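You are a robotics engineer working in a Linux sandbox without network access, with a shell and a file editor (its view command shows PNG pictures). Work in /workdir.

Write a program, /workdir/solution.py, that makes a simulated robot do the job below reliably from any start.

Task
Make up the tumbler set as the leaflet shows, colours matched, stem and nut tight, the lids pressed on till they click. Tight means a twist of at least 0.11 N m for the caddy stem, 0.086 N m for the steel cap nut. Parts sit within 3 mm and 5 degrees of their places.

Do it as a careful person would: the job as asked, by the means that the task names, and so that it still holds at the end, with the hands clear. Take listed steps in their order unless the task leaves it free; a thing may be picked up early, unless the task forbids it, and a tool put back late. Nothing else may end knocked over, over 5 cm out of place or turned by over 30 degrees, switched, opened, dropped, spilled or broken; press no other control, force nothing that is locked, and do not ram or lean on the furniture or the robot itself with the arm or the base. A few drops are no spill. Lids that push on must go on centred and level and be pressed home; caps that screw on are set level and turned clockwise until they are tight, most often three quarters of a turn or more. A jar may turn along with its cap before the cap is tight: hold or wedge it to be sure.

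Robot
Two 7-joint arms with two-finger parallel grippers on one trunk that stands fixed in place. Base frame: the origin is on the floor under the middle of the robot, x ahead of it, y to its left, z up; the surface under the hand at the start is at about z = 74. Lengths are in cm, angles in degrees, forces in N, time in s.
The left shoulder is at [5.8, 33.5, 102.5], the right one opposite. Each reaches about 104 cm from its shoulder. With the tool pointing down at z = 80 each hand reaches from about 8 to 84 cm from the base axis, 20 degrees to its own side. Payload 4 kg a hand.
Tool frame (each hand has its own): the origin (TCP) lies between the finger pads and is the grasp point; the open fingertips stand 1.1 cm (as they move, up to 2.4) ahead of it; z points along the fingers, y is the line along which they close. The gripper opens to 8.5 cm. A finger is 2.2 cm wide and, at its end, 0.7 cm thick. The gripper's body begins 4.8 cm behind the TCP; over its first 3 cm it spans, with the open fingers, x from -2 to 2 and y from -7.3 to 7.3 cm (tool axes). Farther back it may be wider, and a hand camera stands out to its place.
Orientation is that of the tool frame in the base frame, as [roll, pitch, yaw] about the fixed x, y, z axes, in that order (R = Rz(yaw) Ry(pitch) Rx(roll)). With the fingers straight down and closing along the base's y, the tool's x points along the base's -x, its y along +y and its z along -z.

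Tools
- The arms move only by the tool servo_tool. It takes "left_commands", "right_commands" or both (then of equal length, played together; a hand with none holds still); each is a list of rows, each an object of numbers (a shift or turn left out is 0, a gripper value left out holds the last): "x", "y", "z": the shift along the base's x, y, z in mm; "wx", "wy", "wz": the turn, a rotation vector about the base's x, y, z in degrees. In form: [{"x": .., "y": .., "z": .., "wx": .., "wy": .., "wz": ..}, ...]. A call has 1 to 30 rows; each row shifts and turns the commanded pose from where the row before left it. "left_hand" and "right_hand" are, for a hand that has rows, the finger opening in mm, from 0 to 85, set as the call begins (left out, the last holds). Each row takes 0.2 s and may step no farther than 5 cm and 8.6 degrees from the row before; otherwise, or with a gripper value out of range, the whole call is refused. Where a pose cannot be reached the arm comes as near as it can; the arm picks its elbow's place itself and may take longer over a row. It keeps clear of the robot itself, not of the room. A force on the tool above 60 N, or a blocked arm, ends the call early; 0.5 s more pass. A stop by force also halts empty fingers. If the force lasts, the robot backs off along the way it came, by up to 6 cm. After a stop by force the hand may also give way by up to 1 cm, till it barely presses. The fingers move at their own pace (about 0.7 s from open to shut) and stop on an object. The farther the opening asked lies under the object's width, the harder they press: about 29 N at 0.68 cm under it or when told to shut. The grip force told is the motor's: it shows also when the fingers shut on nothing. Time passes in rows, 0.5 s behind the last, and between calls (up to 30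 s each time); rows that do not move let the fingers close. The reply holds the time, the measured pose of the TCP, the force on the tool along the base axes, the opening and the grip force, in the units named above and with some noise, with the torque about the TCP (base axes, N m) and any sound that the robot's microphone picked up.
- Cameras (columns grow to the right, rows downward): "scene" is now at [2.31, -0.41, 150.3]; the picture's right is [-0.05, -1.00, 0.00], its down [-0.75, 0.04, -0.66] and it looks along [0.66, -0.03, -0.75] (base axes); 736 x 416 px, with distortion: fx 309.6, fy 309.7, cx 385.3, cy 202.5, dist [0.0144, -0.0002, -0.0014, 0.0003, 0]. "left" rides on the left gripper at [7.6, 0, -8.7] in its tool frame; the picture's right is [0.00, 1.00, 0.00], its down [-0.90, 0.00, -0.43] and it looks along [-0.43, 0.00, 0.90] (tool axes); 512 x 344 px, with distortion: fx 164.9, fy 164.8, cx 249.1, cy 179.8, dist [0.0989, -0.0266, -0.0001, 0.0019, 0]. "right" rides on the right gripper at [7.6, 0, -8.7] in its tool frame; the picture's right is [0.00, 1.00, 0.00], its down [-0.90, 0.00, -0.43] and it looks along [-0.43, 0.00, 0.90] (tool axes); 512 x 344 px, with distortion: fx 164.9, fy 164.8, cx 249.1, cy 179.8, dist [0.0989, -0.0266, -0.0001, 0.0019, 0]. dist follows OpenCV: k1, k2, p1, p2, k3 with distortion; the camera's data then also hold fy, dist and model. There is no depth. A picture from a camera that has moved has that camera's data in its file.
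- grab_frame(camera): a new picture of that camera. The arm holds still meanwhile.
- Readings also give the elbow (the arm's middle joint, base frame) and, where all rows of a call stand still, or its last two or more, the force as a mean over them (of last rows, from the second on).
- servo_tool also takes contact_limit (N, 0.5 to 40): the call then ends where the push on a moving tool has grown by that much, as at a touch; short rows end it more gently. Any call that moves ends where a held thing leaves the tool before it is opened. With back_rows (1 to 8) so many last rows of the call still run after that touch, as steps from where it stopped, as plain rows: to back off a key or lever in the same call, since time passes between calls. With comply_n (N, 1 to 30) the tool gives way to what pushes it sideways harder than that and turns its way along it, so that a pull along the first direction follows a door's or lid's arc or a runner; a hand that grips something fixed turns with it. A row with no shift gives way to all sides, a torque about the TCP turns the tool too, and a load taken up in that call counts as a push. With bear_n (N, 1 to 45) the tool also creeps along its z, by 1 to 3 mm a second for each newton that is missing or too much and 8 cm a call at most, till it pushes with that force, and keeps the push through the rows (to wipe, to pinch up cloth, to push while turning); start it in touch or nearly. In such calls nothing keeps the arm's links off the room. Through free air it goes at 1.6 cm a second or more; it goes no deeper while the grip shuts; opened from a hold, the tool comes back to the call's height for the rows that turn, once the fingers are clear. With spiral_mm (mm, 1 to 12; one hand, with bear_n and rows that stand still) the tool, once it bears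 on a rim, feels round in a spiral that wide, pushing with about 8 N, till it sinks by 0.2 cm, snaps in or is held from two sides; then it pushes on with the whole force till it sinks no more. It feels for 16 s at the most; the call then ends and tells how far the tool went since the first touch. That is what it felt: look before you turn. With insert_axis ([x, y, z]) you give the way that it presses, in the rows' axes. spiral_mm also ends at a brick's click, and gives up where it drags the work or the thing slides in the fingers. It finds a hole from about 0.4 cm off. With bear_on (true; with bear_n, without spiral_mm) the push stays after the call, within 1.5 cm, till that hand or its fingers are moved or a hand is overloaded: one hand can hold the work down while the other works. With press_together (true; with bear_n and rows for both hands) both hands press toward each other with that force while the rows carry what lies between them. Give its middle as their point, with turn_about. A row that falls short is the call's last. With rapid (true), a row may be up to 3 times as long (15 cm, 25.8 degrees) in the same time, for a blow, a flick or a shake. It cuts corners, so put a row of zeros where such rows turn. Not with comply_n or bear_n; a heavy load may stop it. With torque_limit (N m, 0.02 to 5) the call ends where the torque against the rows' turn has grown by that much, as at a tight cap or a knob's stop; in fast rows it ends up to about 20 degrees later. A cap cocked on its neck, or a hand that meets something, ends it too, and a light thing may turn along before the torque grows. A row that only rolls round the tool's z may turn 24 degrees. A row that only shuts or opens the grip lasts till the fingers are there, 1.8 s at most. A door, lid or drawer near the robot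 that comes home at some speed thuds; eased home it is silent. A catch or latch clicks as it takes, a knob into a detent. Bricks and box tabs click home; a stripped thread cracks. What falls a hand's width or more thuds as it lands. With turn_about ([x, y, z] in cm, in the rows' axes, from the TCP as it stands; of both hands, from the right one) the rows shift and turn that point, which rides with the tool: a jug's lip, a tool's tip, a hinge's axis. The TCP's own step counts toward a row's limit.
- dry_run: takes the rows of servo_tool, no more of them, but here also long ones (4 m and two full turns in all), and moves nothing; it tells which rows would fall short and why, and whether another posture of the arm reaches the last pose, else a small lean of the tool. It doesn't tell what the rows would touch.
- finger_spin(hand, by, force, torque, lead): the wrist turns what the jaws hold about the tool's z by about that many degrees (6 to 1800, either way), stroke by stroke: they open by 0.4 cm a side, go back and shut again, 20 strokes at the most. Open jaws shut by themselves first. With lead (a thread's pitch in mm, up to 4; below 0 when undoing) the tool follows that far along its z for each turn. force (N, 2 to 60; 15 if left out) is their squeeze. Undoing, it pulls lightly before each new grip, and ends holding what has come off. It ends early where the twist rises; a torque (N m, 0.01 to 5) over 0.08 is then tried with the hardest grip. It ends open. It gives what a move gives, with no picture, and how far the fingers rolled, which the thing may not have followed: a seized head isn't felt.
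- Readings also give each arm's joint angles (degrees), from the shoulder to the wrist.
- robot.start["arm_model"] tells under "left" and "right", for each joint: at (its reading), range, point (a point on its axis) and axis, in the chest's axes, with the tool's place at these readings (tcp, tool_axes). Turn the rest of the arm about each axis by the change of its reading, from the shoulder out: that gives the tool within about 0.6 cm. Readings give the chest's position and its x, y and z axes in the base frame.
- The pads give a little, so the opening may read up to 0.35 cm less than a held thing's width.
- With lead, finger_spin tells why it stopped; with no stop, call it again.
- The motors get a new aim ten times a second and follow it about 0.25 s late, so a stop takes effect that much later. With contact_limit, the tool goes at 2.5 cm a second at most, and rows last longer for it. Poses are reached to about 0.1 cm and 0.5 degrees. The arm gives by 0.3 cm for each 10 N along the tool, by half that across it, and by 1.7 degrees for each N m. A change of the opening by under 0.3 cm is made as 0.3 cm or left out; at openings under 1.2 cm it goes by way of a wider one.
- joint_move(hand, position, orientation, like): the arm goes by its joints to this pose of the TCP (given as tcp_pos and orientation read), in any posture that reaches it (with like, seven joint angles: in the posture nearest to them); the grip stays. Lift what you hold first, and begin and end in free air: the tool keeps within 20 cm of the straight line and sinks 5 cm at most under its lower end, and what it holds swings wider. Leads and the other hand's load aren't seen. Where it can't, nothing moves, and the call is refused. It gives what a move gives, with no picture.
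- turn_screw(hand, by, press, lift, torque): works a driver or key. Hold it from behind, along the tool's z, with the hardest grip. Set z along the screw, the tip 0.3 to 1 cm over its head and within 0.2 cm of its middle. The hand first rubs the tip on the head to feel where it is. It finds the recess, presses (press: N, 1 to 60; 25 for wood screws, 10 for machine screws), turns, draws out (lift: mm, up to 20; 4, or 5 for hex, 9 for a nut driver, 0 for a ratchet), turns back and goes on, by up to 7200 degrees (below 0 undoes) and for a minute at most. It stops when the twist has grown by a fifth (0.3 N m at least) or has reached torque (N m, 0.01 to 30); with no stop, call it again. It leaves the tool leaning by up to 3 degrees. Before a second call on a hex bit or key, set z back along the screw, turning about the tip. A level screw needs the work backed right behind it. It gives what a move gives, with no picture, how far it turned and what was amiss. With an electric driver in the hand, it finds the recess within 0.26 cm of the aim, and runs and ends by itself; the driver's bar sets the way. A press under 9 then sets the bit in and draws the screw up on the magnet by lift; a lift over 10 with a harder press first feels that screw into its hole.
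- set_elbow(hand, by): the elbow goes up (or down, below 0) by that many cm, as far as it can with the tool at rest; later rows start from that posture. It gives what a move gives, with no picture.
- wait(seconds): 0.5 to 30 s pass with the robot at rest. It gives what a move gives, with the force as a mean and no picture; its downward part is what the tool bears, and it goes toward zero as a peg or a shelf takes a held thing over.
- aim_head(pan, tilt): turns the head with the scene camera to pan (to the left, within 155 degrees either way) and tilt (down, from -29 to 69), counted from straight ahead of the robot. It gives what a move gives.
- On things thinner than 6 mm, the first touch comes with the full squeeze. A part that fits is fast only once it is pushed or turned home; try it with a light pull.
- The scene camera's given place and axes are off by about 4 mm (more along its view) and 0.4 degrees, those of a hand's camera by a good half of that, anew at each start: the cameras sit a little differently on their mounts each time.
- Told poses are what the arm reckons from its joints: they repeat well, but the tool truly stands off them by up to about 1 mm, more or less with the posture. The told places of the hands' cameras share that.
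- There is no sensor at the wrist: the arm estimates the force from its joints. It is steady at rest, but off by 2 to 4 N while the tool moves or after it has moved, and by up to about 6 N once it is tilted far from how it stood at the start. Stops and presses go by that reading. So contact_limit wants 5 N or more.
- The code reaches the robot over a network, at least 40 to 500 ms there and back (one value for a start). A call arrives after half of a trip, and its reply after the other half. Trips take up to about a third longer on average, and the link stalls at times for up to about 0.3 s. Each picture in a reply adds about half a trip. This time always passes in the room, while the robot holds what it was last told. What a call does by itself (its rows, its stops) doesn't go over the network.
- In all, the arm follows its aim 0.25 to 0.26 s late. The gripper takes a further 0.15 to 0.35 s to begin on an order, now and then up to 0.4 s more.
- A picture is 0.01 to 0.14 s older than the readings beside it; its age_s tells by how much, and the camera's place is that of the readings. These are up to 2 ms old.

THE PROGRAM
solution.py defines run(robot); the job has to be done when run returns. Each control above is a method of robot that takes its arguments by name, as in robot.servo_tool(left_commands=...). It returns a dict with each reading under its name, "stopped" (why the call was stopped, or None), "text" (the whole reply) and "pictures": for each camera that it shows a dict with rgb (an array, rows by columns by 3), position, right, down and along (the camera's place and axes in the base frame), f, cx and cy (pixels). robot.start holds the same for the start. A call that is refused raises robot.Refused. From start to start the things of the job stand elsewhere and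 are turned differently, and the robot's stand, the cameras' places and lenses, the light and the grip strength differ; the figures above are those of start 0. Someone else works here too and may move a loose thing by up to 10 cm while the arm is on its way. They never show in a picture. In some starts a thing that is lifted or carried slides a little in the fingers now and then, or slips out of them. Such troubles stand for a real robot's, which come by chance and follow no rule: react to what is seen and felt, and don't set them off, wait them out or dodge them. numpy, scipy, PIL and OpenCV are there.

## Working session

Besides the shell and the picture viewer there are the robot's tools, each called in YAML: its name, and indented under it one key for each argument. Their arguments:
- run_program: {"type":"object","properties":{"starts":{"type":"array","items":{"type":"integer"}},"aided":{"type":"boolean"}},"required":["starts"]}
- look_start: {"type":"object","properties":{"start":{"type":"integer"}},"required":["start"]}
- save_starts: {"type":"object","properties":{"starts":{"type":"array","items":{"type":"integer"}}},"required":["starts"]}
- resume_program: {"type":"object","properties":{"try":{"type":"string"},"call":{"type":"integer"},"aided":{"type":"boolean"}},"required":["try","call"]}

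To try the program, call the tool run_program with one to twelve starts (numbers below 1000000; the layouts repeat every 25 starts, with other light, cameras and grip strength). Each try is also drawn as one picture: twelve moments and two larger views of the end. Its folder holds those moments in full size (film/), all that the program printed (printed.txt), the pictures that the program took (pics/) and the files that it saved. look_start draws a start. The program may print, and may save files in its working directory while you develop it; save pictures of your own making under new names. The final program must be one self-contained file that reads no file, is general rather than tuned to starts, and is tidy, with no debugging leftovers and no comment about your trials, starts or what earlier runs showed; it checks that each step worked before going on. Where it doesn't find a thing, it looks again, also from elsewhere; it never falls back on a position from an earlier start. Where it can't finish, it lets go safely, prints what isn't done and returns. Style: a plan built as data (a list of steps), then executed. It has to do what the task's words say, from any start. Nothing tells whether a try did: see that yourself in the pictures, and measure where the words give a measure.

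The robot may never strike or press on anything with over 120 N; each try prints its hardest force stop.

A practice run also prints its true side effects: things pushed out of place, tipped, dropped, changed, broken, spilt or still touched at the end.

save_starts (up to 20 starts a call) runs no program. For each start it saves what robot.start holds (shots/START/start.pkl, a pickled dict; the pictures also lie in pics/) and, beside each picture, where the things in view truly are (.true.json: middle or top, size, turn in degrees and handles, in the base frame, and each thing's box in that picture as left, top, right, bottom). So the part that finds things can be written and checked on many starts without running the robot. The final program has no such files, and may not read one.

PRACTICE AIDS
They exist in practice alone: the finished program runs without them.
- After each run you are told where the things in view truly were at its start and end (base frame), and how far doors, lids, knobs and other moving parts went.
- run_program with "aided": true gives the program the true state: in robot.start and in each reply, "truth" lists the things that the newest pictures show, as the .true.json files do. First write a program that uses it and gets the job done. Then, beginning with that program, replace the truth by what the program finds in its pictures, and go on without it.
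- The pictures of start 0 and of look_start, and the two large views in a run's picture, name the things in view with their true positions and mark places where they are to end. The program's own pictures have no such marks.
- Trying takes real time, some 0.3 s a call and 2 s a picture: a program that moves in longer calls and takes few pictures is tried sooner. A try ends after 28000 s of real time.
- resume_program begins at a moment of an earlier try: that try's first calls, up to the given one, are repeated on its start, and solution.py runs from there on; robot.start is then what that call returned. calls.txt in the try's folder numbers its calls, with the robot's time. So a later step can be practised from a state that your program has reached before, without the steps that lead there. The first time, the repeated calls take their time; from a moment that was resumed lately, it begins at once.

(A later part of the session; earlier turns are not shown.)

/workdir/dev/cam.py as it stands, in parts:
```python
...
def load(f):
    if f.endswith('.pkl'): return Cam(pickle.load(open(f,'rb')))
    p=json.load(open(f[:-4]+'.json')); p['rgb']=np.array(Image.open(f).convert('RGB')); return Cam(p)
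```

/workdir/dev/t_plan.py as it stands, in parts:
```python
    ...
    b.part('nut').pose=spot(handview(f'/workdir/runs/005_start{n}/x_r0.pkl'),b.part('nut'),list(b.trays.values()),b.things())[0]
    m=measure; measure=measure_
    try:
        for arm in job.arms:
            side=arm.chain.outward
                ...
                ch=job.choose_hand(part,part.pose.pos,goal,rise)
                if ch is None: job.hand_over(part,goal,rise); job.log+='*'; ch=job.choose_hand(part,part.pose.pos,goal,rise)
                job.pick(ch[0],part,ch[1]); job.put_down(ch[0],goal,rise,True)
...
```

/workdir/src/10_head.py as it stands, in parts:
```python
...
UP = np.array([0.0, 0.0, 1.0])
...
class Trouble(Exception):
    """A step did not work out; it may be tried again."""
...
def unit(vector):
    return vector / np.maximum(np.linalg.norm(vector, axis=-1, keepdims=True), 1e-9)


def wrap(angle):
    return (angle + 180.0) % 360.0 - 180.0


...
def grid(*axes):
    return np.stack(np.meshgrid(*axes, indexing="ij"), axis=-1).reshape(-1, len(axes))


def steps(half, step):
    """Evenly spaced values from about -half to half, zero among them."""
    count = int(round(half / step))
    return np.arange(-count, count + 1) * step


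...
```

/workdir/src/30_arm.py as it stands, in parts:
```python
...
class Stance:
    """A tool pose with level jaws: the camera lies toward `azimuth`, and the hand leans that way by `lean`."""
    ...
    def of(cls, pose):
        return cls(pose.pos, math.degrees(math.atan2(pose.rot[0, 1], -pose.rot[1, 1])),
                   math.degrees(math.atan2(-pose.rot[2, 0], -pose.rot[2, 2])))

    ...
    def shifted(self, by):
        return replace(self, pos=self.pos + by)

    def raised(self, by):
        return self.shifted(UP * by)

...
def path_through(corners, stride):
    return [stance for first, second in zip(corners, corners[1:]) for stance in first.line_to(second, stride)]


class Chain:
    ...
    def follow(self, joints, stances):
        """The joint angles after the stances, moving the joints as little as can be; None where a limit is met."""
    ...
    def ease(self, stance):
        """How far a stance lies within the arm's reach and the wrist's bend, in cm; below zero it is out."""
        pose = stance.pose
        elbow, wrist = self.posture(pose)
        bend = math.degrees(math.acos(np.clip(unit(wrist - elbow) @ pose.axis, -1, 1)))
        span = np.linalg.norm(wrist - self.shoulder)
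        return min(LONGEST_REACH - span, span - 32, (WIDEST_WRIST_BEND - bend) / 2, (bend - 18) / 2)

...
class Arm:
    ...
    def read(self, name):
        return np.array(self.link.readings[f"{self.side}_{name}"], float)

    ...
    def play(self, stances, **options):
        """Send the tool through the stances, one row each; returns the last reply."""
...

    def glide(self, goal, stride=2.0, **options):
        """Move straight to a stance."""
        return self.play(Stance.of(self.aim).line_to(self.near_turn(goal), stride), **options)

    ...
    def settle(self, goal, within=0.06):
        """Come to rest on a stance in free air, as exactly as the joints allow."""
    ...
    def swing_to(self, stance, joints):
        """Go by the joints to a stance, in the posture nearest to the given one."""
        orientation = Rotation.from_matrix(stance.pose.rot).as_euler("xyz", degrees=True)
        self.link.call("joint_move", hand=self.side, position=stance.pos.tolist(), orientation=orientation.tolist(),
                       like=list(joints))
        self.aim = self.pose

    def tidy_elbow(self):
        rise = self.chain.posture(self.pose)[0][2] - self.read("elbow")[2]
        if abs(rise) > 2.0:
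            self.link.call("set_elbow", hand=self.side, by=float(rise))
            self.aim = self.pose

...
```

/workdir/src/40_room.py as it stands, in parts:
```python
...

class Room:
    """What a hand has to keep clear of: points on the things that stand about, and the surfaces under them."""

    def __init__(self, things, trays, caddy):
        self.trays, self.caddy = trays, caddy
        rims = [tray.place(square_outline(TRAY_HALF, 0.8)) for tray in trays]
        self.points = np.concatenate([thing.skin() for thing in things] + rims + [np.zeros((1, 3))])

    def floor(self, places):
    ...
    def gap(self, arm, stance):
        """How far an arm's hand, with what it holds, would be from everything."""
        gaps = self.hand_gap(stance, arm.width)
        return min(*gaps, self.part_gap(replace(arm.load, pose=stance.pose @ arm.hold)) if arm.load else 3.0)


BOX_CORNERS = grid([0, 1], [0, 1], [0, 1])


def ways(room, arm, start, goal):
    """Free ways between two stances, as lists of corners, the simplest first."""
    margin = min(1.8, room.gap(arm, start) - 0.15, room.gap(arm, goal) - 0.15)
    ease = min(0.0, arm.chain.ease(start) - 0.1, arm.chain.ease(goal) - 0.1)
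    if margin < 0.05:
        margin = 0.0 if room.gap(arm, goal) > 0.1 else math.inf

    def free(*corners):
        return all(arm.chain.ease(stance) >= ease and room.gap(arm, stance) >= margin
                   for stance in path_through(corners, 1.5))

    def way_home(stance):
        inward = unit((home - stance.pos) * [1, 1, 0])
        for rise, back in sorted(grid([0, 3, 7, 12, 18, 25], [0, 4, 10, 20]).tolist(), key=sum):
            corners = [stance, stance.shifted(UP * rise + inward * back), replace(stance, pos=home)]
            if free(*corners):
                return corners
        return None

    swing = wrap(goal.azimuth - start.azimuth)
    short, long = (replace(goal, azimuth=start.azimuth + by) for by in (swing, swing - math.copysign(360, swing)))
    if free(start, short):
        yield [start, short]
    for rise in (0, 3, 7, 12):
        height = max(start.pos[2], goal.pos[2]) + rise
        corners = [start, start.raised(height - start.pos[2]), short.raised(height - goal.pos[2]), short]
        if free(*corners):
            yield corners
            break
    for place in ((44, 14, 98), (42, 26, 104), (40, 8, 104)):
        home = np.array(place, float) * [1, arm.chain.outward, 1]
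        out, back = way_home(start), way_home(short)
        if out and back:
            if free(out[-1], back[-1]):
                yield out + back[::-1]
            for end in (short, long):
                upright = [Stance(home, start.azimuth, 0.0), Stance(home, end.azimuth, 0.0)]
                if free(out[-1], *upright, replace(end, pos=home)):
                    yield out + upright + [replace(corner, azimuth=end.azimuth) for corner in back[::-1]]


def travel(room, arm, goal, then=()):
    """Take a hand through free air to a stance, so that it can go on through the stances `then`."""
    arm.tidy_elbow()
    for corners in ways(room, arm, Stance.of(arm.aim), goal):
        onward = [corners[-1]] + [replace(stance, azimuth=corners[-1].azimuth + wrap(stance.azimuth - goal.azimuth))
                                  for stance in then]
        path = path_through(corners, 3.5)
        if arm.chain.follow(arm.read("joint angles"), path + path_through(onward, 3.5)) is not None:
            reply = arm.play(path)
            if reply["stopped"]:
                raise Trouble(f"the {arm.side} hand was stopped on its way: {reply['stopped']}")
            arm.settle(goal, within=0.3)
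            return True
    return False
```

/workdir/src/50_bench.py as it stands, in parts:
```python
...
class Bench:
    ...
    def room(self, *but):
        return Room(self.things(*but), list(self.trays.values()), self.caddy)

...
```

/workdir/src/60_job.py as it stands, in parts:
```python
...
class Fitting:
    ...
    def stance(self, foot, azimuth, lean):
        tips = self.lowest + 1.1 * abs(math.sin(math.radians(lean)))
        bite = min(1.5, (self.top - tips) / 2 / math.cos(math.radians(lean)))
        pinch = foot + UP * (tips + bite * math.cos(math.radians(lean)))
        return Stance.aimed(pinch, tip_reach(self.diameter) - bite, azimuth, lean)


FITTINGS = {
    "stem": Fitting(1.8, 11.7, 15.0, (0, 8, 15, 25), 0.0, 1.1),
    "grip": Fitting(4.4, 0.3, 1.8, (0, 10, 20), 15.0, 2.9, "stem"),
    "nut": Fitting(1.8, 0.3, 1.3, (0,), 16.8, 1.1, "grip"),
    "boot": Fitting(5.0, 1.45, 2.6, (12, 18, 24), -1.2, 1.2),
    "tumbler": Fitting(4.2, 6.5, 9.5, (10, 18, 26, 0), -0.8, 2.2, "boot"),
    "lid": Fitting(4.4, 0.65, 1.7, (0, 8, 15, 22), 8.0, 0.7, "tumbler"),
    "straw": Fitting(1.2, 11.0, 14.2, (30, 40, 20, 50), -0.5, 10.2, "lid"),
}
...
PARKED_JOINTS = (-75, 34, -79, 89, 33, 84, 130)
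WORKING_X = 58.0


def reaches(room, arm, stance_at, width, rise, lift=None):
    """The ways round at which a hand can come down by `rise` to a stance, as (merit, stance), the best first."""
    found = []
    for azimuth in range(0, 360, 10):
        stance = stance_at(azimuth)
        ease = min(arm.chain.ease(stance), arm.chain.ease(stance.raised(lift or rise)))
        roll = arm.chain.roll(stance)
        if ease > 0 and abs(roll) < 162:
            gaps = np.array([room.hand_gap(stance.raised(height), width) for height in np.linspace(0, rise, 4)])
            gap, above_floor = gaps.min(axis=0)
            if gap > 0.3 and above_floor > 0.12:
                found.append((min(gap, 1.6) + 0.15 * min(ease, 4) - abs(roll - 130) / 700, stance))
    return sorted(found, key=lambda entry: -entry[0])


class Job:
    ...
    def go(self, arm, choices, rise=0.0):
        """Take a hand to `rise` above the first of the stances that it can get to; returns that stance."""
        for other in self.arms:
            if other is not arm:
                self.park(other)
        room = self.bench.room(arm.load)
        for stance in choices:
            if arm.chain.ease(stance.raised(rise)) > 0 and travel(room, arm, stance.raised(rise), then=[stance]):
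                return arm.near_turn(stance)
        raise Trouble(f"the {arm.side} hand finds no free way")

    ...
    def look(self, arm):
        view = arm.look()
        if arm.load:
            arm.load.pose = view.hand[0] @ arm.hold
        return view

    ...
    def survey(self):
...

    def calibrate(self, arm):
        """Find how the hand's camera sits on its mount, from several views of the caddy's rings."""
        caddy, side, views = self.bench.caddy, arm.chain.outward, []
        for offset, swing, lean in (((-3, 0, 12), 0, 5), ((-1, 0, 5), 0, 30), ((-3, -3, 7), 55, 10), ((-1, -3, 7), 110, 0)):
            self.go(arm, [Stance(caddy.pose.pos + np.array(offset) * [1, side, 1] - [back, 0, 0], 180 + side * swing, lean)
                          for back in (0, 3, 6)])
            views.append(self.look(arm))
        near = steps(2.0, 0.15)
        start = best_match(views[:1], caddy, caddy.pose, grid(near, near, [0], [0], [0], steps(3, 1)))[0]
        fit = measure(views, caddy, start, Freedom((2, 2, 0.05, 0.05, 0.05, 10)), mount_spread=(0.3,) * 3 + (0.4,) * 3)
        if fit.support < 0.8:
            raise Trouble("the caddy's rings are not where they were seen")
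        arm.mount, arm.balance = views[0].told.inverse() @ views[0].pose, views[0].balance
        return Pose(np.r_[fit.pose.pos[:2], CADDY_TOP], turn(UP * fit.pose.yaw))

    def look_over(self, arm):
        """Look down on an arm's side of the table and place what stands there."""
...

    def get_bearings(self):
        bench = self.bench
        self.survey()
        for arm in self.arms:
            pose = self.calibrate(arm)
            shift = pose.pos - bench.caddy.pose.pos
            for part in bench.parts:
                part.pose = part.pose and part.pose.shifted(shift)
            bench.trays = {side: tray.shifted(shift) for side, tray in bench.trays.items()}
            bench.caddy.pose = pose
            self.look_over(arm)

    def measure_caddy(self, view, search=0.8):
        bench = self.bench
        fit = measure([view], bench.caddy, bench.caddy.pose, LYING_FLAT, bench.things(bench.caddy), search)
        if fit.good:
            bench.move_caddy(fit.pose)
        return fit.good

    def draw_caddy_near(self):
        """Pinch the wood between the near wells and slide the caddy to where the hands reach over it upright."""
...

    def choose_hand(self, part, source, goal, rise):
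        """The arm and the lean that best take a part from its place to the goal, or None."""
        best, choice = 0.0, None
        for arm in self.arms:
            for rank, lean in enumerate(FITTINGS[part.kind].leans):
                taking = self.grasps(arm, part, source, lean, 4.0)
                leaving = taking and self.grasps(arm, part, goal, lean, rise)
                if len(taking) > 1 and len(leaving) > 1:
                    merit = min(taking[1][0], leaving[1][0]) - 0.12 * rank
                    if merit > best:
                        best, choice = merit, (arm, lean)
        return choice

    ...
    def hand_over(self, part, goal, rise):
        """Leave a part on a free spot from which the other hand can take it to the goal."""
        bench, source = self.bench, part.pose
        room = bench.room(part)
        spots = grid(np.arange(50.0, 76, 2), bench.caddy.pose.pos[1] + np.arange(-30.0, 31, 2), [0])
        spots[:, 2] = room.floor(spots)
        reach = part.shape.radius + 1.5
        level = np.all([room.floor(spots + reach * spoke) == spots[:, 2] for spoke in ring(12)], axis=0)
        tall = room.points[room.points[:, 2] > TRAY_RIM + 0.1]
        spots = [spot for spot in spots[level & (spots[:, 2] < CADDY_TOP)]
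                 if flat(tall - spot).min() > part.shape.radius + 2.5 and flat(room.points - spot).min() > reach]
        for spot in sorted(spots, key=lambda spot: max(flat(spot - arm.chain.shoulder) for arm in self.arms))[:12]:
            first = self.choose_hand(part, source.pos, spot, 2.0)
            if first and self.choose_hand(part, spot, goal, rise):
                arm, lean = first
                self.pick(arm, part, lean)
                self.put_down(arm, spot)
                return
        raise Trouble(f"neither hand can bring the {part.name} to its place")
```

```bash
cd /workdir && python - <<'E'
p='/workdir/src/60_job.py'; s=open(p).read()
a=s.index("    def calibrate(self, arm):"); b=s.index("        near = steps(2.0, 0.15)")
s=s[:a]+'''    def calibrate(self, arm):
        """Find how the hand's camera sits on its mount, from several views of the caddy's rings."""
        caddy, views = self.bench.caddy, []
        inward = unit((arm.chain.shoulder - caddy.pose.pos) * [1, 1, 0])
        for height, swing, lean in CALIBRATION_VIEWS:
            self.go(arm, [Stance(caddy.pose.pos + back * inward + UP * height, 180 + arm.chain.outward * swing, lean)
                          for back in (2, 5, 8, 11)])
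            views.append(self.look(arm))
'''+s[b:]
s=s.replace("WORKING_X = 58.0","WORKING_X = 58.0\nCALIBRATION_VIEWS = ((12, 0, 5), (5, 0, 30), (7, 55, 10), (7, 110, 0))")
a=s.index("    def get_bearings(self):"); b=s.index("    def measure_caddy(")
s=s[:a]+'''    def get_bearings(self):
        bench, (left, right) = self.bench, self.arms
        self.survey()
        pose = self.calibrate(right)
        shift = pose.pos - bench.caddy.pose.pos
        for part in bench.parts:
            part.pose = part.pose and part.pose.shifted(shift)
        bench.trays = {side: tray.shifted(shift) for side, tray in bench.trays.items()}
        bench.caddy.pose = pose
        self.look_over(right)
        self.draw_caddy_near()
        self.calibrate(left)
        self.look_over(left)

'''+s[b:]
s=s.replace("if arm.chain.ease(stance.raised(rise)) > 0 and","if arm.chain.ease(stance.raised(rise)) > 0 and")
open(p,'w').write(s)
p='/workdir/dev/t_plan.py'; s=open(p).read()
a=s.index("        for arm in job.arms:"); b=s.index("        order=")
s=s[:a]+'''        for arm in job.arms[::-1]:
            inward = unit((arm.chain.shoulder - b.caddy.pose.pos) * [1, 1, 0])
            for height, swing, lean in CALIBRATION_VIEWS:
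                job.go(arm, [Stance(b.caddy.pose.pos + back * inward + UP * height, 180 + arm.chain.outward * swing, lean) for back in (2, 5, 8, 11)])
            if arm.side=='right': job.draw_caddy_near()
'''+s[b:]
s=s.replace("m=measure; measure=measure_","import lib; m=lib.measure; lib.measure=measure_").replace("    measure=m\n","    lib.measure=m\n")
s=s.replace("if ch is None: job","if ch is None and part.kind=='straw': raise Trouble('no hand')\n                if ch is None: job")
open(p,'w').write(s)
E
cat > dev/plan_all.sh <<'E'
cd /workdir; export OMP_NUM_THREADS=1 OPENBLAS_NUM_THREADS=1
(timeout 560 python dev/t_plan.py 4 2 1 3 5 6 > /tmp/a.txt 2>&1 &  timeout 560 python dev/t_plan.py 7 8 9 10 11 12 > /tmp/b.txt 2>&1; wait); cat /tmp/a.txt /tmp/b.txt | cut -c1-700
E
bash dev/plan_all.sh
```

```text
4  ws:r8/190 bg:r0/180 sn:r0/180 pb:l18/40 gb:r18/320 ob:l18/220 tb:l18/130 pt:l18/50 gt:l10/160* gt:r18/310 [orange tumbler orange: the right hand finds no way aside] [teal tumbler teal: the right hand finds no way aside] [purple lid purple: the right hand finds no way aside] gl:r8/340 ol:r8/200 tl:r8/170 [straw purple: no hand] ss:r30/290 ss:r30/220 ss:r30/160 calls 291 clock 631 cpu 14
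2  ws:r8/190 bg:r0/180 [nut None: neither hand can bring the nut to its place] pb:l18/50 gb:r12/250 [orange boot orange: the right hand finds no way aside] [teal boot teal: the right hand finds no way aside] [purple tumbler purple: the right hand finds no way aside] gt:r18/320 ot:l18/220 tt:l18/140 pl:r8/200 gl:r22/310 ol:r0/190 tl:r8/170 [straw purple: no hand] ss:r30/290 ss:r30/230 ss:r30/160 calls 269 clock 569 cpu 17
1  ws:r15/200 bg:r0/180 sn:r0/180 pb:l18/40 gb:r18/320 ob:r24/230 tb:l18/130 pt:l26/60 gt:l10/160* gt:r18/310 [orange tumbler orange: the right hand finds no way aside] [teal tumbler teal: the right hand finds no way aside] pl:r0/10 gl:r8/340 ol:r8/200 tl:r8/170 [straw purple: no hand] ss:r30/290 ss:r30/220 ss:r30/160 calls 311 clock 674 cpu 14
3  ws:r8/190 bg:r20/200 sn:r0/180 pb:l18/50 [green boot green: the left hand finds no way aside] ob:l18/230 [teal boot teal: neither hand can bring the teal boot to its place] pt:l18/50 gt:l10/160* gt:r18/310 [orange tumbler orange: the right hand finds no way aside] [teal tumbler teal: the right hand finds no way aside] [purple lid purple: the right hand finds no way aside] gl:r8/340 ol:r22/210 tl:r15/150 [straw purple: the right hand finds no way aside] ss:r20/290 ss:r30/220 ss:r30/130 calls 264 clock 576 cpu 21
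5  ws:r15/200 bg:r0/180 sn:r0/180 pb:l18/50 [green boot green: the left hand finds no way aside] ob:l18/220 tb:l24/130 pt:l26/60 gt:l10/160* gt:r18/310 [orange tumbler orange: the right hand finds no way aside] [teal tumbler teal: the right hand finds no way aside] pl:r0/180 gl:r8/340 ol:r8/200 tl:r8/160 [straw purple: no hand] ss:r30/290 ss:r30/220 ss:r30/160 calls 284 clock 601 cpu 16
6  ws:r15/200 bg:r0/180 sn:r0/180 pb:l24/60 [green boot green: the left hand finds no way aside] ob:l18/220 tb:l18/130 pt:l26/60 gt:l10/160* gt:r18/310 [orange tumbler orange: the right hand finds no way aside] [teal tumbler teal: the right hand finds no way aside] [purple lid purple: the right hand finds no free way] gl:r22/310 ol:r8/200 tl:r8/160 [straw purple: no hand] ss:r30/290 ss:r30/220 ss:r30/160 calls 277 clock 591 cpu 18
7  ws:r15/200 bg:r0/180 sn:r0/180 pb:l24/70 [green boot green: the left hand finds no way aside] [orange boot orange: the left hand finds no free way] tb:l18/130 pt:l26/70 [green tumbler green: the left hand finds no way aside] ot:l26/180 tt:l18/130 pl:r8/70 gl:r8/340 ol:r8/200 tl:r8/160 [straw purple: no hand] ss:r30/290 ss:r30/220 ss:r30/160 calls 284 clock 594 cpu 13
8  ws:r8/190 bg:r0/180 sn:r0/180 pb:l24/70 [green boot green: the left hand finds no way aside] [orange boot orange: the left hand finds no way aside] tb:l24/130 pt:l26/70 gt:l10/150* gt:r18/300 [orange tumbler orange: the right hand finds no way aside] [teal tumbler teal: the right hand finds no way aside] pl:r8/80 gl:r8/330 ol:r15/210 tl:r8/150 [straw purple: no hand] ss:r30/300 ss:r30/220 ss:r30/150 calls 265 clock 564 cpu 15
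9  ws:r8/190 bg:r0/180 [nut None: neither hand can bring the nut to its place] pb:l24/50 [green boot green: the left hand finds no way aside] ob:l18/230 tb:l18/140 pt:l18/50 gt:l10/160* gt:r18/310 [orange tumbler orange: the right hand finds no way aside] [teal tumbler teal: the right hand finds no way aside] [purple lid purple: the right hand finds no way aside] gl:r0/350 ol:r0/190 tl:r0/170 [straw purple: no hand] ss:r30/290 ss:r30/220 ss:r30/160 calls 260 clock 556 cpu 15
10  ws:r8/190 bg:r0/180 sn:r0/180 pb:l24/60 [green boot green: the left hand finds no way aside] [orange boot orange: the left hand finds no free way] tb:l18/70 pt:l26/60 [green tumbler green: the left hand finds no way aside] ot:l18/220 tt:l18/130 pl:r0/180 gl:r0/170 ol:r8/200 tl:r8/160 [straw purple: no hand] ss:r30/290 ss:r40/230 ss:r30/160 calls 305 clock 622 cpu 26
11  ws:r0/190 bg:r10/190 sn:r0/180 pb:l18/40 gb:r18/320 ob:l18/220 tb:l12/200 pt:l18/40 [green tumbler green: the left hand finds no free way] ot:l18/220 tt:l18/140 [purple lid purple: the right hand finds no free way] gl:r8/330 ol:r8/180 tl:r8/170 [straw purple: no hand] ss:r30/290 ss:r30/220 ss:r30/160 calls 300 clock 634 cpu 17
12  ws:r15/200 bg:r0/180 sn:r0/180 pb:l18/50 [green boot green: the left hand finds no way aside] [orange boot orange: the left hand finds no free way] tb:l18/70 pt:l18/50 gt:l10/160* gt:r26/300 [orange tumbler orange: the right hand finds no way aside] [teal tumbler teal: the right hand finds no way aside] pl:r0/90 gl:r15/310 ol:r8/260 tl:r8/170 ss:l40/70 [straw green: the left hand finds no way aside] [straw orange: the left hand finds no way aside] [straw teal: the left hand finds no way aside] calls 287 clock 627 cpu 26
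```

```bash
cd /workdir && python - <<'E'
p='/workdir/src/40_room.py'; s=open(p).read()
a=s.index("    def way_home(stance):"); b=s.index("def travel(")
s=s[:a]+'''    def way_home(stance):
        inward = unit((home - stance.pos) * [1, 1, 0])
        for rise, back in sorted(grid([0, 3, 7, 12, 18, 25], [0, 4, 10, 20]).tolist(), key=sum):
            for lean in (stance.lean, 0.0):
                corner = Stance(stance.pos + UP * rise + inward * back, stance.azimuth, lean)
                corners = [stance, corner, Stance(home, stance.azimuth, 0.0)]
                if free(*corners):
                    return corners
        return None

    swing = wrap(goal.azimuth - start.azimuth)
    short, long = (replace(goal, azimuth=start.azimuth + by) for by in (swing, swing - math.copysign(360, swing)))
    if free(start, short):
        yield [start, short]
    for rise in (0, 3, 7, 12):
        height = max(start.pos[2], goal.pos[2]) + rise
        corners = [start, start.raised(height - start.pos[2]), short.raised(height - goal.pos[2]), short]
        if free(*corners):
            yield corners
            break
    for place in ((46, 20, 100), (40, 10, 102), (40, 30, 108)):
        home = np.array(place, float) * [1, arm.chain.outward, 1]
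        out, back = way_home(start), way_home(short)
        for end in (short, long) if out and back else ():
            if free(out[-1], Stance(home, end.azimuth, 0.0)):
                yield out + [replace(corner, azimuth=end.azimuth) for corner in back[::-1]]


'''+s[b:]
open(p,'w').write(s)
p='/workdir/src/60_job.py'; s=open(p).read()
s=s.replace("(30, 40, 20, 50), -0.5","(20, 10, 30, 0, -10, 40, 50), -0.5")
s=s.replace("def choose_hand(self, part, source, goal, rise):","def choose_hand(self, part, source, goal, rise, leans=None):").replace("enumerate(FITTINGS[part.kind].leans):","enumerate(leans or FITTINGS[part.kind].leans):")
s=s.replace("first = self.choose_hand(part, source.pos, spot, 2.0)","first = self.choose_hand(part, source.pos, spot, 2.0, (0, 10, 20, 30))")
open(p,'w').write(s)
E
bash dev/plan_all.sh
```

```text
4  ws:r8/190 bg:r0/180 sn:r0/180 pb:l18/40 gb:r18/320 ob:l18/220 tb:l18/130 pt:l18/50 gt:l0/170* gt:r18/310 [orange tumbler orange: the right hand finds no way aside] [teal tumbler teal: the right hand finds no way aside] [purple lid purple: the right hand finds no way aside] gl:r8/340 ol:r8/200 tl:r8/170 ss:r10/210 ss:r20/290 ss:r20/210 ss:r20/170 calls 304 clock 644 cpu 14
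2  ws:r8/190 bg:r0/180 sn:r20/240* sn:l0/180 pb:l18/50 gb:r12/250 [orange boot orange: the right hand finds no way aside] [teal boot teal: the right hand finds no way aside] [purple tumbler purple: the right hand finds no way aside] gt:r18/320 ot:l18/220 tt:l18/140 pl:r8/80 gl:r22/310 ol:r0/190 tl:r8/170 [straw purple: the right hand finds no free way] ss:r20/290 ss:r30/220 ss:r20/170 calls 295 clock 617 cpu 19
1  ws:r15/200 bg:r0/180 sn:r0/180 pb:l18/40 gb:r18/320 ob:r24/230 tb:l18/130 pt:l26/60 gt:l10/160* gt:r18/310 [orange tumbler orange: the right hand finds no way aside] [teal tumbler teal: the right hand finds no way aside] pl:r0/10 gl:r8/340 ol:r8/200 tl:r8/170 ss:r10/210 ss:r20/290 ss:r20/210 ss:r20/170 calls 323 clock 703 cpu 14
3  ws:r8/190 bg:r20/200 sn:r0/180 pb:l18/50 [green boot green: the left hand finds no way aside] ob:l18/230 tb:l0/230* tb:l18/140 pt:l18/50 gt:l0/170* gt:r18/310 [orange tumbler orange: the right hand finds no way aside] [teal tumbler teal: the right hand finds no way aside] [purple lid purple: the right hand finds no way aside] gl:r8/340 ol:r22/220 tl:r15/180 ss:l40/70 ss:r20/290 ss:r20/210 ss:r20/170 calls 307 clock 657 cpu 16
5  ws:r15/200 bg:r0/180 sn:r0/180 pb:l18/50 [green boot green: the left hand finds no way aside] ob:l18/220 tb:l24/130 pt:l26/60 gt:l0/170* gt:r18/310 [orange tumbler orange: the right hand finds no way aside] [teal tumbler teal: the right hand finds no way aside] pl:r0/180 gl:r8/340 ol:r8/200 tl:r8/160 ss:r10/250 ss:r20/290 ss:r20/210 ss:r20/160 calls 300 clock 636 cpu 18
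6  ws:r15/200 bg:r0/180 sn:r0/180 pb:l24/60 gb:r24/310 ob:l18/220 tb:l18/130 pt:l26/60 gt:l0/170* gt:r18/310 [orange tumbler orange: the right hand finds no way aside] [teal tumbler teal: the right hand finds no way aside] pl:r0/80 gl:r22/310 ol:r8/200 tl:r8/160 ss:r10/210 ss:r20/290 ss:r20/210 ss:r20/160 calls 314 clock 667 cpu 20
7  ws:r15/200 bg:r0/180 sn:r0/180 pb:l24/70 [green boot green: the left hand finds no way aside] ob:l24/220 tb:l18/130 pt:l26/70 gt:r18/320 ot:l26/180 tt:l18/130 pl:r8/70 gl:r8/340 ol:r8/200 tl:r8/160 ss:r10/210 ss:r20/300 ss:r20/210 ss:r20/170 calls 321 clock 680 cpu 13
8  ws:r8/190 bg:r0/180 sn:r0/180 pb:l24/70 [green boot green: the left hand finds no way aside] [orange boot orange: the left hand finds no way aside] tb:l24/130 pt:l26/70 gt:l0/150* gt:r18/300 [orange tumbler orange: the right hand finds no way aside] [teal tumbler teal: the right hand finds no way aside] pl:r8/60 gl:r8/330 ol:r15/210 tl:r8/150 ss:r10/210 ss:r20/300 ss:r20/210 ss:r20/150 calls 278 clock 577 cpu 13
9  ws:r8/190 bg:r0/180 sn:r20/240* sn:l0/180 pb:l24/50 gb:r24/290 [orange boot orange: the right hand finds no way aside] [teal boot teal: the right hand finds no way aside] [purple tumbler purple: the right hand finds no way aside] [green tumbler green: the right hand finds no way aside] [orange tumbler orange: the right hand finds no way aside] [teal tumbler teal: the right hand finds no way aside] [purple lid purple: the right hand finds no way aside] gl:r0/350 ol:r0/190 tl:r0/170 ss:r-10/50 ss:r20/290 ss:r30/220 ss:r20/170 calls 254 clock 548 cpu 15
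10  ws:r8/190 bg:r0/180 sn:r0/180 pb:l24/60 [green boot green: the left hand finds no way aside] ob:l18/220 tb:l18/70 pt:l26/60 gt:r26/310 ot:l18/220 tt:l18/130 pl:r0/180 gl:r0/170 ol:r8/200 tl:r8/160 ss:r10/210 ss:r20/290 ss:r20/210 ss:r20/160 calls 317 clock 669 cpu 18
11  ws:r0/190 bg:r10/190 sn:r0/180 pb:l18/40 gb:r18/320 ob:l18/220 tb:l12/200 pt:l18/40 [green tumbler green: the left hand finds no free way] ot:l18/220 tt:l18/140 [purple lid purple: the right hand finds no free way] gl:r8/330 ol:r8/270 tl:r8/170 ss:r10/210 ss:r20/280 ss:r20/210 ss:r20/170 calls 311 clock 649 cpu 19
12  ws:r15/200 bg:r0/180 sn:r0/170 pb:l18/50 [green boot green: the left hand finds no way aside] [orange boot orange: the left hand finds no free way] tb:l18/70 pt:l18/50 gt:l10/160* gt:r26/300 ot:l18/230 tt:l18/140 [purple lid purple: the right hand finds no free way] gl:r15/310 ol:r8/260 tl:r8/170 ss:l40/70 ss:r20/290 ss:r20/210 ss:r20/170 calls 353 clock 756 cpu 29
```

```bash
cd /workdir && cat > /tmp/dbg.py <<'E'
import sys; sys.path.insert(0,'/workdir/dev')
import lib
from lib import *
tr=lib.travel; cnt=[0]
def trv(room,arm,goal,then=()):
    ok=tr(room,arm,goal,then)
    if not ok and cnt[0]<2:
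        cnt[0]+=1
        st=Stance.of(arm.aim); q=arm.read('joint angles'); print('FAIL',arm.side,st,q.round(),'->',goal,round(arm.chain.ease(st),1),round(room.gap(arm,st),2))
        for w in ways(room,arm,st,goal):
            path=path_through(w,3.5); j=q
            for i,s in enumerate(path):
                k=arm.chain.follow(j,[s])
                if k is None: print('   ',len(w),round(w[-1].azimuth-w[0].azimuth),i,len(path),s.pos.round(),round(s.azimuth),round(s.lean),j.round()); break
                j=k
    return ok
lib.travel=trv
exec(open('/workdir/dev/t_plan.py').read())
E
python /tmp/dbg.py 4 | cut -c1-260 | head -12; python /tmp/dbg.py 5 | cut -c1-260| head -8;  python /tmp/dbg.py 11 | cut -c1-260| head -14
```

```text
FAIL right Stance(pos=array([62.51, -5.52, 88.34]), azimuth=-50.00036530453391, lean=18.000533456484668) [  3.  64. -49.  46.  25.  85. -84.] -> Stance(pos=array([ 42., -52., 104.]), azimuth=135.0, lean=0) 4.9 1.64
    2 -175 15 22 [ 48. -39. 100.] -177 5 [ -25.   17.  -24.   99.    6.   60. -169.]
    6 -175 20 42 [ 46. -20. 100.] -145 0 [  -6.   21.  -33.   93.   12.   70. -167.]
    6 185 42 44 [ 42. -52. 104.] 135 0 [ -65.   63. -116.   92.   59.  112.   96.]
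    6 -175 18 45 [ 40. -10. 102.] -130 0 [   6.   20.  -38.   92.   12.   73. -168.]
    6 185 42 47 [ 42. -42. 104.] 135 0 [ -54.   63. -121.   99.   57.  113.   76.]
    6 -175 26 43 [ 40. -30. 108.] -161 0 [ -36.    8.  -47.   95.    6.   80. -165.]
    6 185 43 45 [ 42. -52. 104.] 135 0 [ -66.   62. -117.   92.   58.  113.   96.]
FAIL right Stance(pos=array([62.51, -5.52, 88.34]), azimuth=-50.00036530453391, lean=18.000533456484668) [  3.  64. -49.  46.  25.  85. -84.] -> Stance(pos=array([ 42., -52., 104.]), azimuth=135.0, lean=0) 4.9 1.64
    2 -175 15 22 [ 48. -39. 100.] -177 5 [ -25.   17.  -24.   99.    6.   60. -169.]
    6 -175 20 42 [ 46. -20. 100.] -145 0 [  -6.   21.  -33.   93.   12.   70. -167.]
    6 185 42 44 [ 42. -52. 104.] 135 0 [ -65.   63. -116.   92.   59.  112.   96.]
FAIL left Stance(pos=array([63.09,  3.05, 82.77]), azimuth=49.9997313824674, lean=18.000269729909988) [  6.  70. -49.  45.  28.  81. -85.] -> Stance(pos=array([ 42.,  52., 104.]), azimuth=225.0, lean=0) 4.3 1.4
    2 175 14 22 [49. 36. 97.] 169 6 [ -23.   20.  -27.  101.    9.   55. -167.]
    6 175 21 43 [ 46.  20. 100.] 145 0 [  -7.   22.  -35.   93.   13.   70. -168.]
    6 -185 42 45 [ 42.  49. 104.] -135 0 [ -61.   63. -117.   94.   59.  112.   90.]
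    6 175 21 48 [ 40.  10. 102.] 130 0 [   5.   20.  -39.   92.   13.   73. -169.]
    6 -185 44 50 [ 41.  39. 103.] -135 0 [ -49.   63. -121.  100.   56.  112.   70.]
    6 175 27 44 [ 40.  30. 108.] 161 0 [ -38.    8.  -49.   95.    6.   80. -165.]
    6 -185 41 46 [ 41.  43. 106.] -135 0 [ -56.   59. -120.   95.   53.  112.   80.]
FAIL left Stance(pos=array([63.07, 39.98, 87.46]), azimuth=-170.00248359543986, lean=9.997006963226255) [-36.  52. -57.  84.  52.  61. 140.] -> Stance(pos=array([62.35, -3.64, 87.66]), azimuth=270, lean=10) 18.5 3.0
FAIL left Stance(pos=array([63.07, 39.98, 87.46]), azimuth=-170.00248359543986, lean=9.997006963226255) [-36.  52. -57.  84.  52.  61. 140.] -> Stance(pos=array([62.37, -3.63, 87.66]), azimuth=280, lean=10) 18.5 3.0
11  ws:r0/190 bg:r10/190 sn:r0/180 pb:l18/40 gb:r18/320 ob:l18/220 tb:l12/200 pt:l18/40 [green tumbler green: the left hand finds no free way] ot:l18/220 tt:l18/140 [purple lid purple: the right hand finds no free way] gl:r8/330 ol:r8/270 tl:r8/170 ss:r10/210 
```

```bash
cd /workdir && python - <<'E'
p='/workdir/src/40_room.py'; s=open(p).read()
a=s.index("def ways(")
s=s[:a]+'''def ways(room, arm, start, goal):
    """Free ways between two stances, the simplest first.

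    A way is one list of corners, or two: to a place near the robot, and on from there once the wrist has rolled.
    """
    margin = min(1.8, room.gap(arm, start) - 0.15, room.gap(arm, goal) - 0.15)
    ease = min(0.0, arm.chain.ease(start) - 0.1)
    if margin < 0.05:
        margin = 0.0 if room.gap(arm, goal) > 0.1 else math.inf

    def free(*corners):
        return all(arm.chain.ease(stance) >= ease and room.gap(arm, stance) >= margin
                   for stance in path_through(corners, 1.5))

    def way_home(stance):
        inward = unit((home - stance.pos) * [1, 1, 0])
        for rise, back in sorted(grid([0, 3, 7, 12, 18, 25], [0, 4, 10, 20]).tolist(), key=sum):
            for lean in (stance.lean, 0.0):
                corner = Stance(stance.pos + UP * rise + inward * back, stance.azimuth, lean)
                corners = [stance, corner, Stance(home, stance.azimuth, 0.0)]
                if free(*corners):
                    return corners
        return None

    goal = replace(goal, azimuth=start.azimuth + wrap(goal.azimuth - start.azimuth))
    if abs(goal.azimuth - start.azimuth) < 100:
        if free(start, goal):
            yield [[start, goal]]
        for rise in (0, 3, 7, 12):
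            height = max(start.pos[2], goal.pos[2]) + rise
            corners = [start, start.raised(height - start.pos[2]), goal.raised(height - goal.pos[2]), goal]
            if free(*corners):
                yield [corners]
                break
    for place in TURNING_PLACES:
        home = np.array(place, float) * [1, arm.chain.outward, 1]
        out, back = way_home(start), way_home(goal)
        if out and back and free(out[-1], replace(out[-1], azimuth=out[-1].azimuth + 360)):
            yield [out, back[::-1]]


def travel(room, arm, goal, then=()):
    """Take a hand through free air to a stance from which it can go on through the stances `then`, if there is a way."""
    arm.tidy_elbow()
    for way in ways(room, arm, Stance.of(arm.aim), goal):
        end = way[-1][-1]
        onward = path_through([end] + [replace(stance, azimuth=end.azimuth) for stance in then], 3.5)
        legs = [path_through(corners, 3.5) for corners in way]
        joints = arm.read("joint angles")
        if len(way) == 2:
            joints = arm.chain.follow(joints, legs[0])
            if joints is None:
                continue
            joints[6] = wrap(joints[6] - arm.chain.outward * (way[1][0].azimuth - way[0][-1].azimuth))
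        if abs(joints[6]) > 176 or arm.chain.follow(joints, legs[-1] + onward) is None:
            continue
        if len(way) == 2:
            arm.sweep(legs[0])
            arm.swing_to(way[1][0], joints)
        arm.sweep(legs[-1])
        arm.settle(goal, within=0.3)
        return True
    return False
'''
s=s.replace("BOX_CORNERS = grid([0, 1], [0, 1], [0, 1])\n\n\n","")
s=s.replace("class Room:","BOX_CORNERS = grid([0, 1], [0, 1], [0, 1])\nTURNING_PLACES = ((48, 22, 101), (42, 12, 103), (42, 34, 106))\n\n\nclass Room:")
open(p,'w').write(s)
p='/workdir/src/30_arm.py'; s=open(p).read()
s=s.replace('''    def glide(self, goal''','''    def sweep(self, stances):
        """Go through stances in free air."""
        stopped = self.play(stances)["stopped"]
        if stopped or np.linalg.norm(self.pose.pos - stances[-1].pos) > 1.5:
            raise Trouble(f"the {self.side} hand did not get through: {stopped or 'out of reach'}")

    def glide(self, goal''')
s=s.replace("like=list(joints))","like=[float(angle) for angle in joints])")
open(p,'w').write(s)
p='/workdir/src/60_job.py'; s=open(p).read()
s=s.replace("def reaches(room, arm, stance_at, width, rise, lift=None):","def reaches(room, arm, stance_at, width, rise):").replace("arm.chain.ease(stance.raised(lift or rise))","arm.chain.ease(stance.raised(rise + 3))")
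open(p,'w').write(s)
E
bash dev/plan_all.sh
```

```text
   FAKE: limit right [-26.  34. -68.  89.  32.  79. 176.]
   FAKE: limit right [-26.  34. -68.  89.  32.  79. 176.]
4  ws:r8/190 bg:r0/180 sn:r0/180 pb:l18/40 gb:r18/320 ob:l18/220 tb:l18/130 pt:l26/60 gt:l0/170* gt:r18/310 ot:l18/220 tt:l18/140 pl:l15/50 gl:r8/330 ol:r8/200 tl:r8/170 ss:r10/210 ss:r20/280 ss:r20/210 ss:r20/170 calls 372 clock 668 cpu 12
2  ws:r8/190 bg:r0/180 sn:r20/230* sn:l0/180 pb:l18/50 gb:r12/250 ob:l18/230 tb:l18/140 pt:l26/60 gt:r18/310 ot:l18/220 tt:l18/140 pl:r8/80 gl:r22/300 ol:r0/190 tl:r8/170 ss:r10/210 ss:r20/280 ss:r30/220 ss:r20/170 calls 370 clock 663 cpu 11
   FAKE: limit right [-26.  34. -68.  89.  32.  79. 176.]
   FAKE: limit right [-26.  34. -68.  89.  32.  79. 176.]
1  ws:r15/200 bg:r0/180 sn:r0/180 pb:l24/60 gb:r18/310 ob:r24/150 tb:l18/130 pt:l26/60 gt:l10/160* gt:r18/310 ot:l18/220 tt:l18/140 pl:r0/190 gl:r8/320 ol:r8/200 tl:r8/170 ss:r10/200 ss:r20/280 ss:r20/210 ss:r20/170 calls 373 clock 670 cpu 14
   FAKE: limit right [-26.  34. -68.  89.  32.  79. 176.]
   FAKE: limit right [-26.  34. -68.  89.  32.  79. 176.]
3  ws:r15/200 bg:r20/200 sn:r0/180 pb:l24/50 gb:r18/320 ob:l18/230 tb:l0/230* tb:l18/140 pt:l18/50 gt:l0/170* gt:r26/300 ot:l18/230 tt:l18/140 pl:l22/60 gl:r8/320 ol:r22/220 tl:r15/180 ss:l40/70 ss:r20/280 ss:r20/210 ss:r20/170 calls 395 clock 714 cpu 13
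5  ws:r15/200 bg:r0/180 sn:r0/180 pb:l24/60 gb:r24/310 ob:l18/220 tb:l24/130 pt:l26/60 gt:l0/170* gt:r18/310 ot:l18/220 tt:l18/130 pl:r0/180 gl:r8/330 ol:r8/200 tl:r8/160 ss:r10/210 ss:r20/280 ss:r20/210 ss:r20/160 calls 375 clock 674 cpu 13
6  ws:r15/200 bg:r0/180 sn:r0/180 pb:l24/60 gb:r24/310 ob:l18/220 tb:l18/130 pt:l26/70 gt:l0/170* gt:r18/310 ot:l18/220 tt:l18/130 pl:r0/80 gl:r22/310 ol:r8/200 tl:r8/160 ss:r10/210 ss:r20/280 ss:r20/210 ss:r20/160 calls 371 clock 667 cpu 15
7  ws:r25/210 bg:r0/180 sn:r0/180 pb:l24/70 gb:r24/320 ob:l24/180 tb:l18/140 pt:l26/80 gt:r18/320 ot:l26/180 tt:l18/130 pl:r8/70 gl:r8/340 ol:r8/200 tl:r8/160 ss:r10/210 ss:r20/290 ss:r20/210 ss:r20/170 calls 367 clock 654 cpu 10
8  ws:r15/200 bg:r0/180 sn:r0/180 pb:l24/70 gb:r24/320 ob:r24/230 tb:l24/130 pt:l26/70 gt:l0/150* gt:r18/300 ot:l26/170 tt:l26/140 pl:r8/60 gl:r8/330 ol:r15/210 tl:r8/150 ss:r10/210 ss:r20/290 ss:r20/210 ss:r20/150 calls 371 clock 669 cpu 11
9  ws:r15/200 bg:r0/180 sn:r20/230* sn:r0/180 pb:l24/60 [green boot green: the right hand finds no free way] [orange boot orange: the right hand finds no way aside] [teal boot teal: the right hand finds no way aside] [purple tumbler purple: the right hand finds no way aside] [green tumbler green: the right hand finds no way aside] [orange tumbler orange: the right hand finds no way aside] [teal tumbler teal: the right hand finds no way aside] [purple lid purple: the right hand finds no way aside] [green lid green: the right hand finds no free way] ol:r0/190 tl:r0/170 ss:r-10/40 ss:r20/280 ss:r30/220 ss:r20/170 calls 237 clock 430 cpu 19
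10  ws:r15/200 bg:r0/180 sn:r0/180 pb:l24/60 gb:r24/310 ob:l18/220 tb:l18/150 pt:l26/60 [green tumbler green: the right hand finds no free way] [orange tumbler orange: the right hand finds no way aside] [teal tumbler teal: the right hand finds no way aside] [purple lid purple: the right hand finds no free way] [green lid green: the right hand finds no free way] [orange lid orange: the right hand finds no free way] tl:r8/160 ss:r10/210 ss:r20/280 ss:r20/210 ss:r20/160 calls 273 clock 498 cpu 19
11  ws:r8/190 bg:r10/190 sn:r0/180 pb:l18/40 gb:r18/310 ob:l18/220 tb:l12/200 pt:l18/50 gt:l0/170* gt:r18/310 ot:l18/220 tt:l18/140 [purple lid purple: the right hand finds no free way] gl:r8/310 ol:r8/200 tl:r8/170 ss:r10/210 ss:r20/280 ss:r20/210 ss:r20/170 calls 361 clock 640 cpu 16
12  ws:r15/200 bg:r0/180 sn:r0/180 pb:l24/50 gb:r24/310 ob:l24/190 tb:l18/140 pt:l18/50 gt:l10/160* gt:r26/300 ot:l18/230 tt:l18/140 [purple lid purple: the right hand finds no free way] gl:r15/300 ol:r8/200 tl:r8/170 ss:l40/70 ss:r20/280 ss:r20/210 ss:r20/170 calls 377 clock 675 cpu 15
```

```bash
cd /workdir && cat > /tmp/dbg.py <<'E'
import sys; sys.path.insert(0,'/workdir/dev')
import lib
from lib import *
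tr=lib.travel; cnt=[0]
def trv(room,arm,goal,then=()):
    ok=tr(room,arm,goal,then)
    if not ok and cnt[0]<1:
        cnt[0]+=1
        st=Stance.of(arm.aim); q=arm.read('joint angles'); print('FAIL',arm.side,arm.load and arm.load.name,st,q.round(),'->',goal,len(list(ways(room,arm,st,goal))))
        for s in (st,goal):
            inward=unit((np.array([48,-22,0])-s.pos)*[1,1,0])
            for b in (0,4,10): print(b,[(round(float(arm.chain.ease(x)),1),round(float(room.gap(arm,x)),1)) for x in (s.shifted(UP*h+inward*b) for h in (0,3,7,12,18))])
    return ok
lib.travel=trv
exec(open('/workdir/dev/t_plan.py').read())
E
for n in 9 10 11; do timeout 100 python /tmp/dbg.py $n | cut -c1-300 | head -7; done
```

```text
FAIL right nut Stance(pos=array([ 69.29, -31.2 ,  81.54]), azimuth=-179.99922475759686, lean=19.999928627939102) [-24.  55. -47.  87.  62.  43. 133.] -> Stance(pos=array([49.65,  9.68, 78.94]), azimuth=240, lean=20) 3
0 [(15.5, 3.0), (16.7, 3.0), (17.7, 3.0), (16.1, 3.0), (13.7, 3.0)]
4 [(15.1, 3.0), (16.2, 3.0), (18.0, 3.0), (19.4, 3.0), (16.9, 3.0)]
10 [(12.7, 3.0), (13.4, 3.0), (14.5, 3.0), (16.4, 3.0), (19.2, 3.0)]
0 [(11.7, 2.0), (13.0, 3.0), (14.8, 3.0), (17.4, 3.0), (16.2, 3.0)]
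4 [(10.8, -0.2), (12.0, 1.6), (13.8, 1.6), (16.4, 3.0), (18.6, 3.0)]
10 [(9.6, -0.2), (10.7, 2.3), (12.5, 1.6), (15.1, 2.3), (18.7, 3.0)]
FAIL left teal boot Stance(pos=array([60.07, 40.39, 82.37]), azimuth=130.0000166004037, lean=18.000449794137776) [ -48.   56.  -56.   92.   40.   45. -146.] -> Stance(pos=array([53.54,  3.69, 81.17]), azimuth=130, lean=18) 4
0 [(14.1, 2.5), (15.8, 2.5), (18.1, 3.0), (18.1, 3.0), (15.5, 3.0)]
4 [(13.1, 0.2), (14.7, 0.2), (17.1, 1.6), (19.7, 3.0), (17.0, 3.0)]
10 [(11.9, 0.0), (13.5, 0.0), (15.9, 1.5), (19.1, 3.0), (18.7, 3.0)]
0 [(12.4, 1.2), (13.7, 1.7), (15.7, 2.8), (18.5, 1.5), (18.6, 2.9)]
4 [(13.1, 0.0), (14.4, 0.6), (16.3, 1.1), (19.1, 0.4), (17.5, 2.0)]
10 [(14.2, 0.0), (15.5, 0.0), (17.5, 0.0), (17.8, 1.9), (15.3, 3.0)]
FAIL right purple lid Stance(pos=array([ 53.6 , -37.2 ,  81.43]), azimuth=90.00000000000006, lean=3.81666561775622e-14) [-38.  54. -58.  97.  52.  60.  52.] -> Stance(pos=array([62.45,  5.3 , 88.93]), azimuth=190, lean=0) 0
0 [(16.8, 3.0), (17.5, 3.0), (18.7, 3.0), (17.7, 3.0), (13.7, 3.0)]
4 [(15.3, 2.7), (16.0, 3.0), (17.2, 3.0), (18.1, 3.0), (14.2, 3.0)]
10 [(13.6, 3.0), (14.3, 3.0), (15.6, 3.0), (17.6, 3.0), (14.6, 3.0)]
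0 [(1.9, 0.9), (1.1, 1.2), (-0.1, 2.0), (-2.0, 3.0), (-4.5, 3.0)]
4 [(5.3, 0.0), (4.5, 0.0), (3.2, 0.0), (1.2, 3.0), (-4.3, 3.0)]
10 [(10.3, 0.0), (9.4, 0.0), (8.0, 0.6), (5.9, 3.0), (2.9, 3.0)]
```

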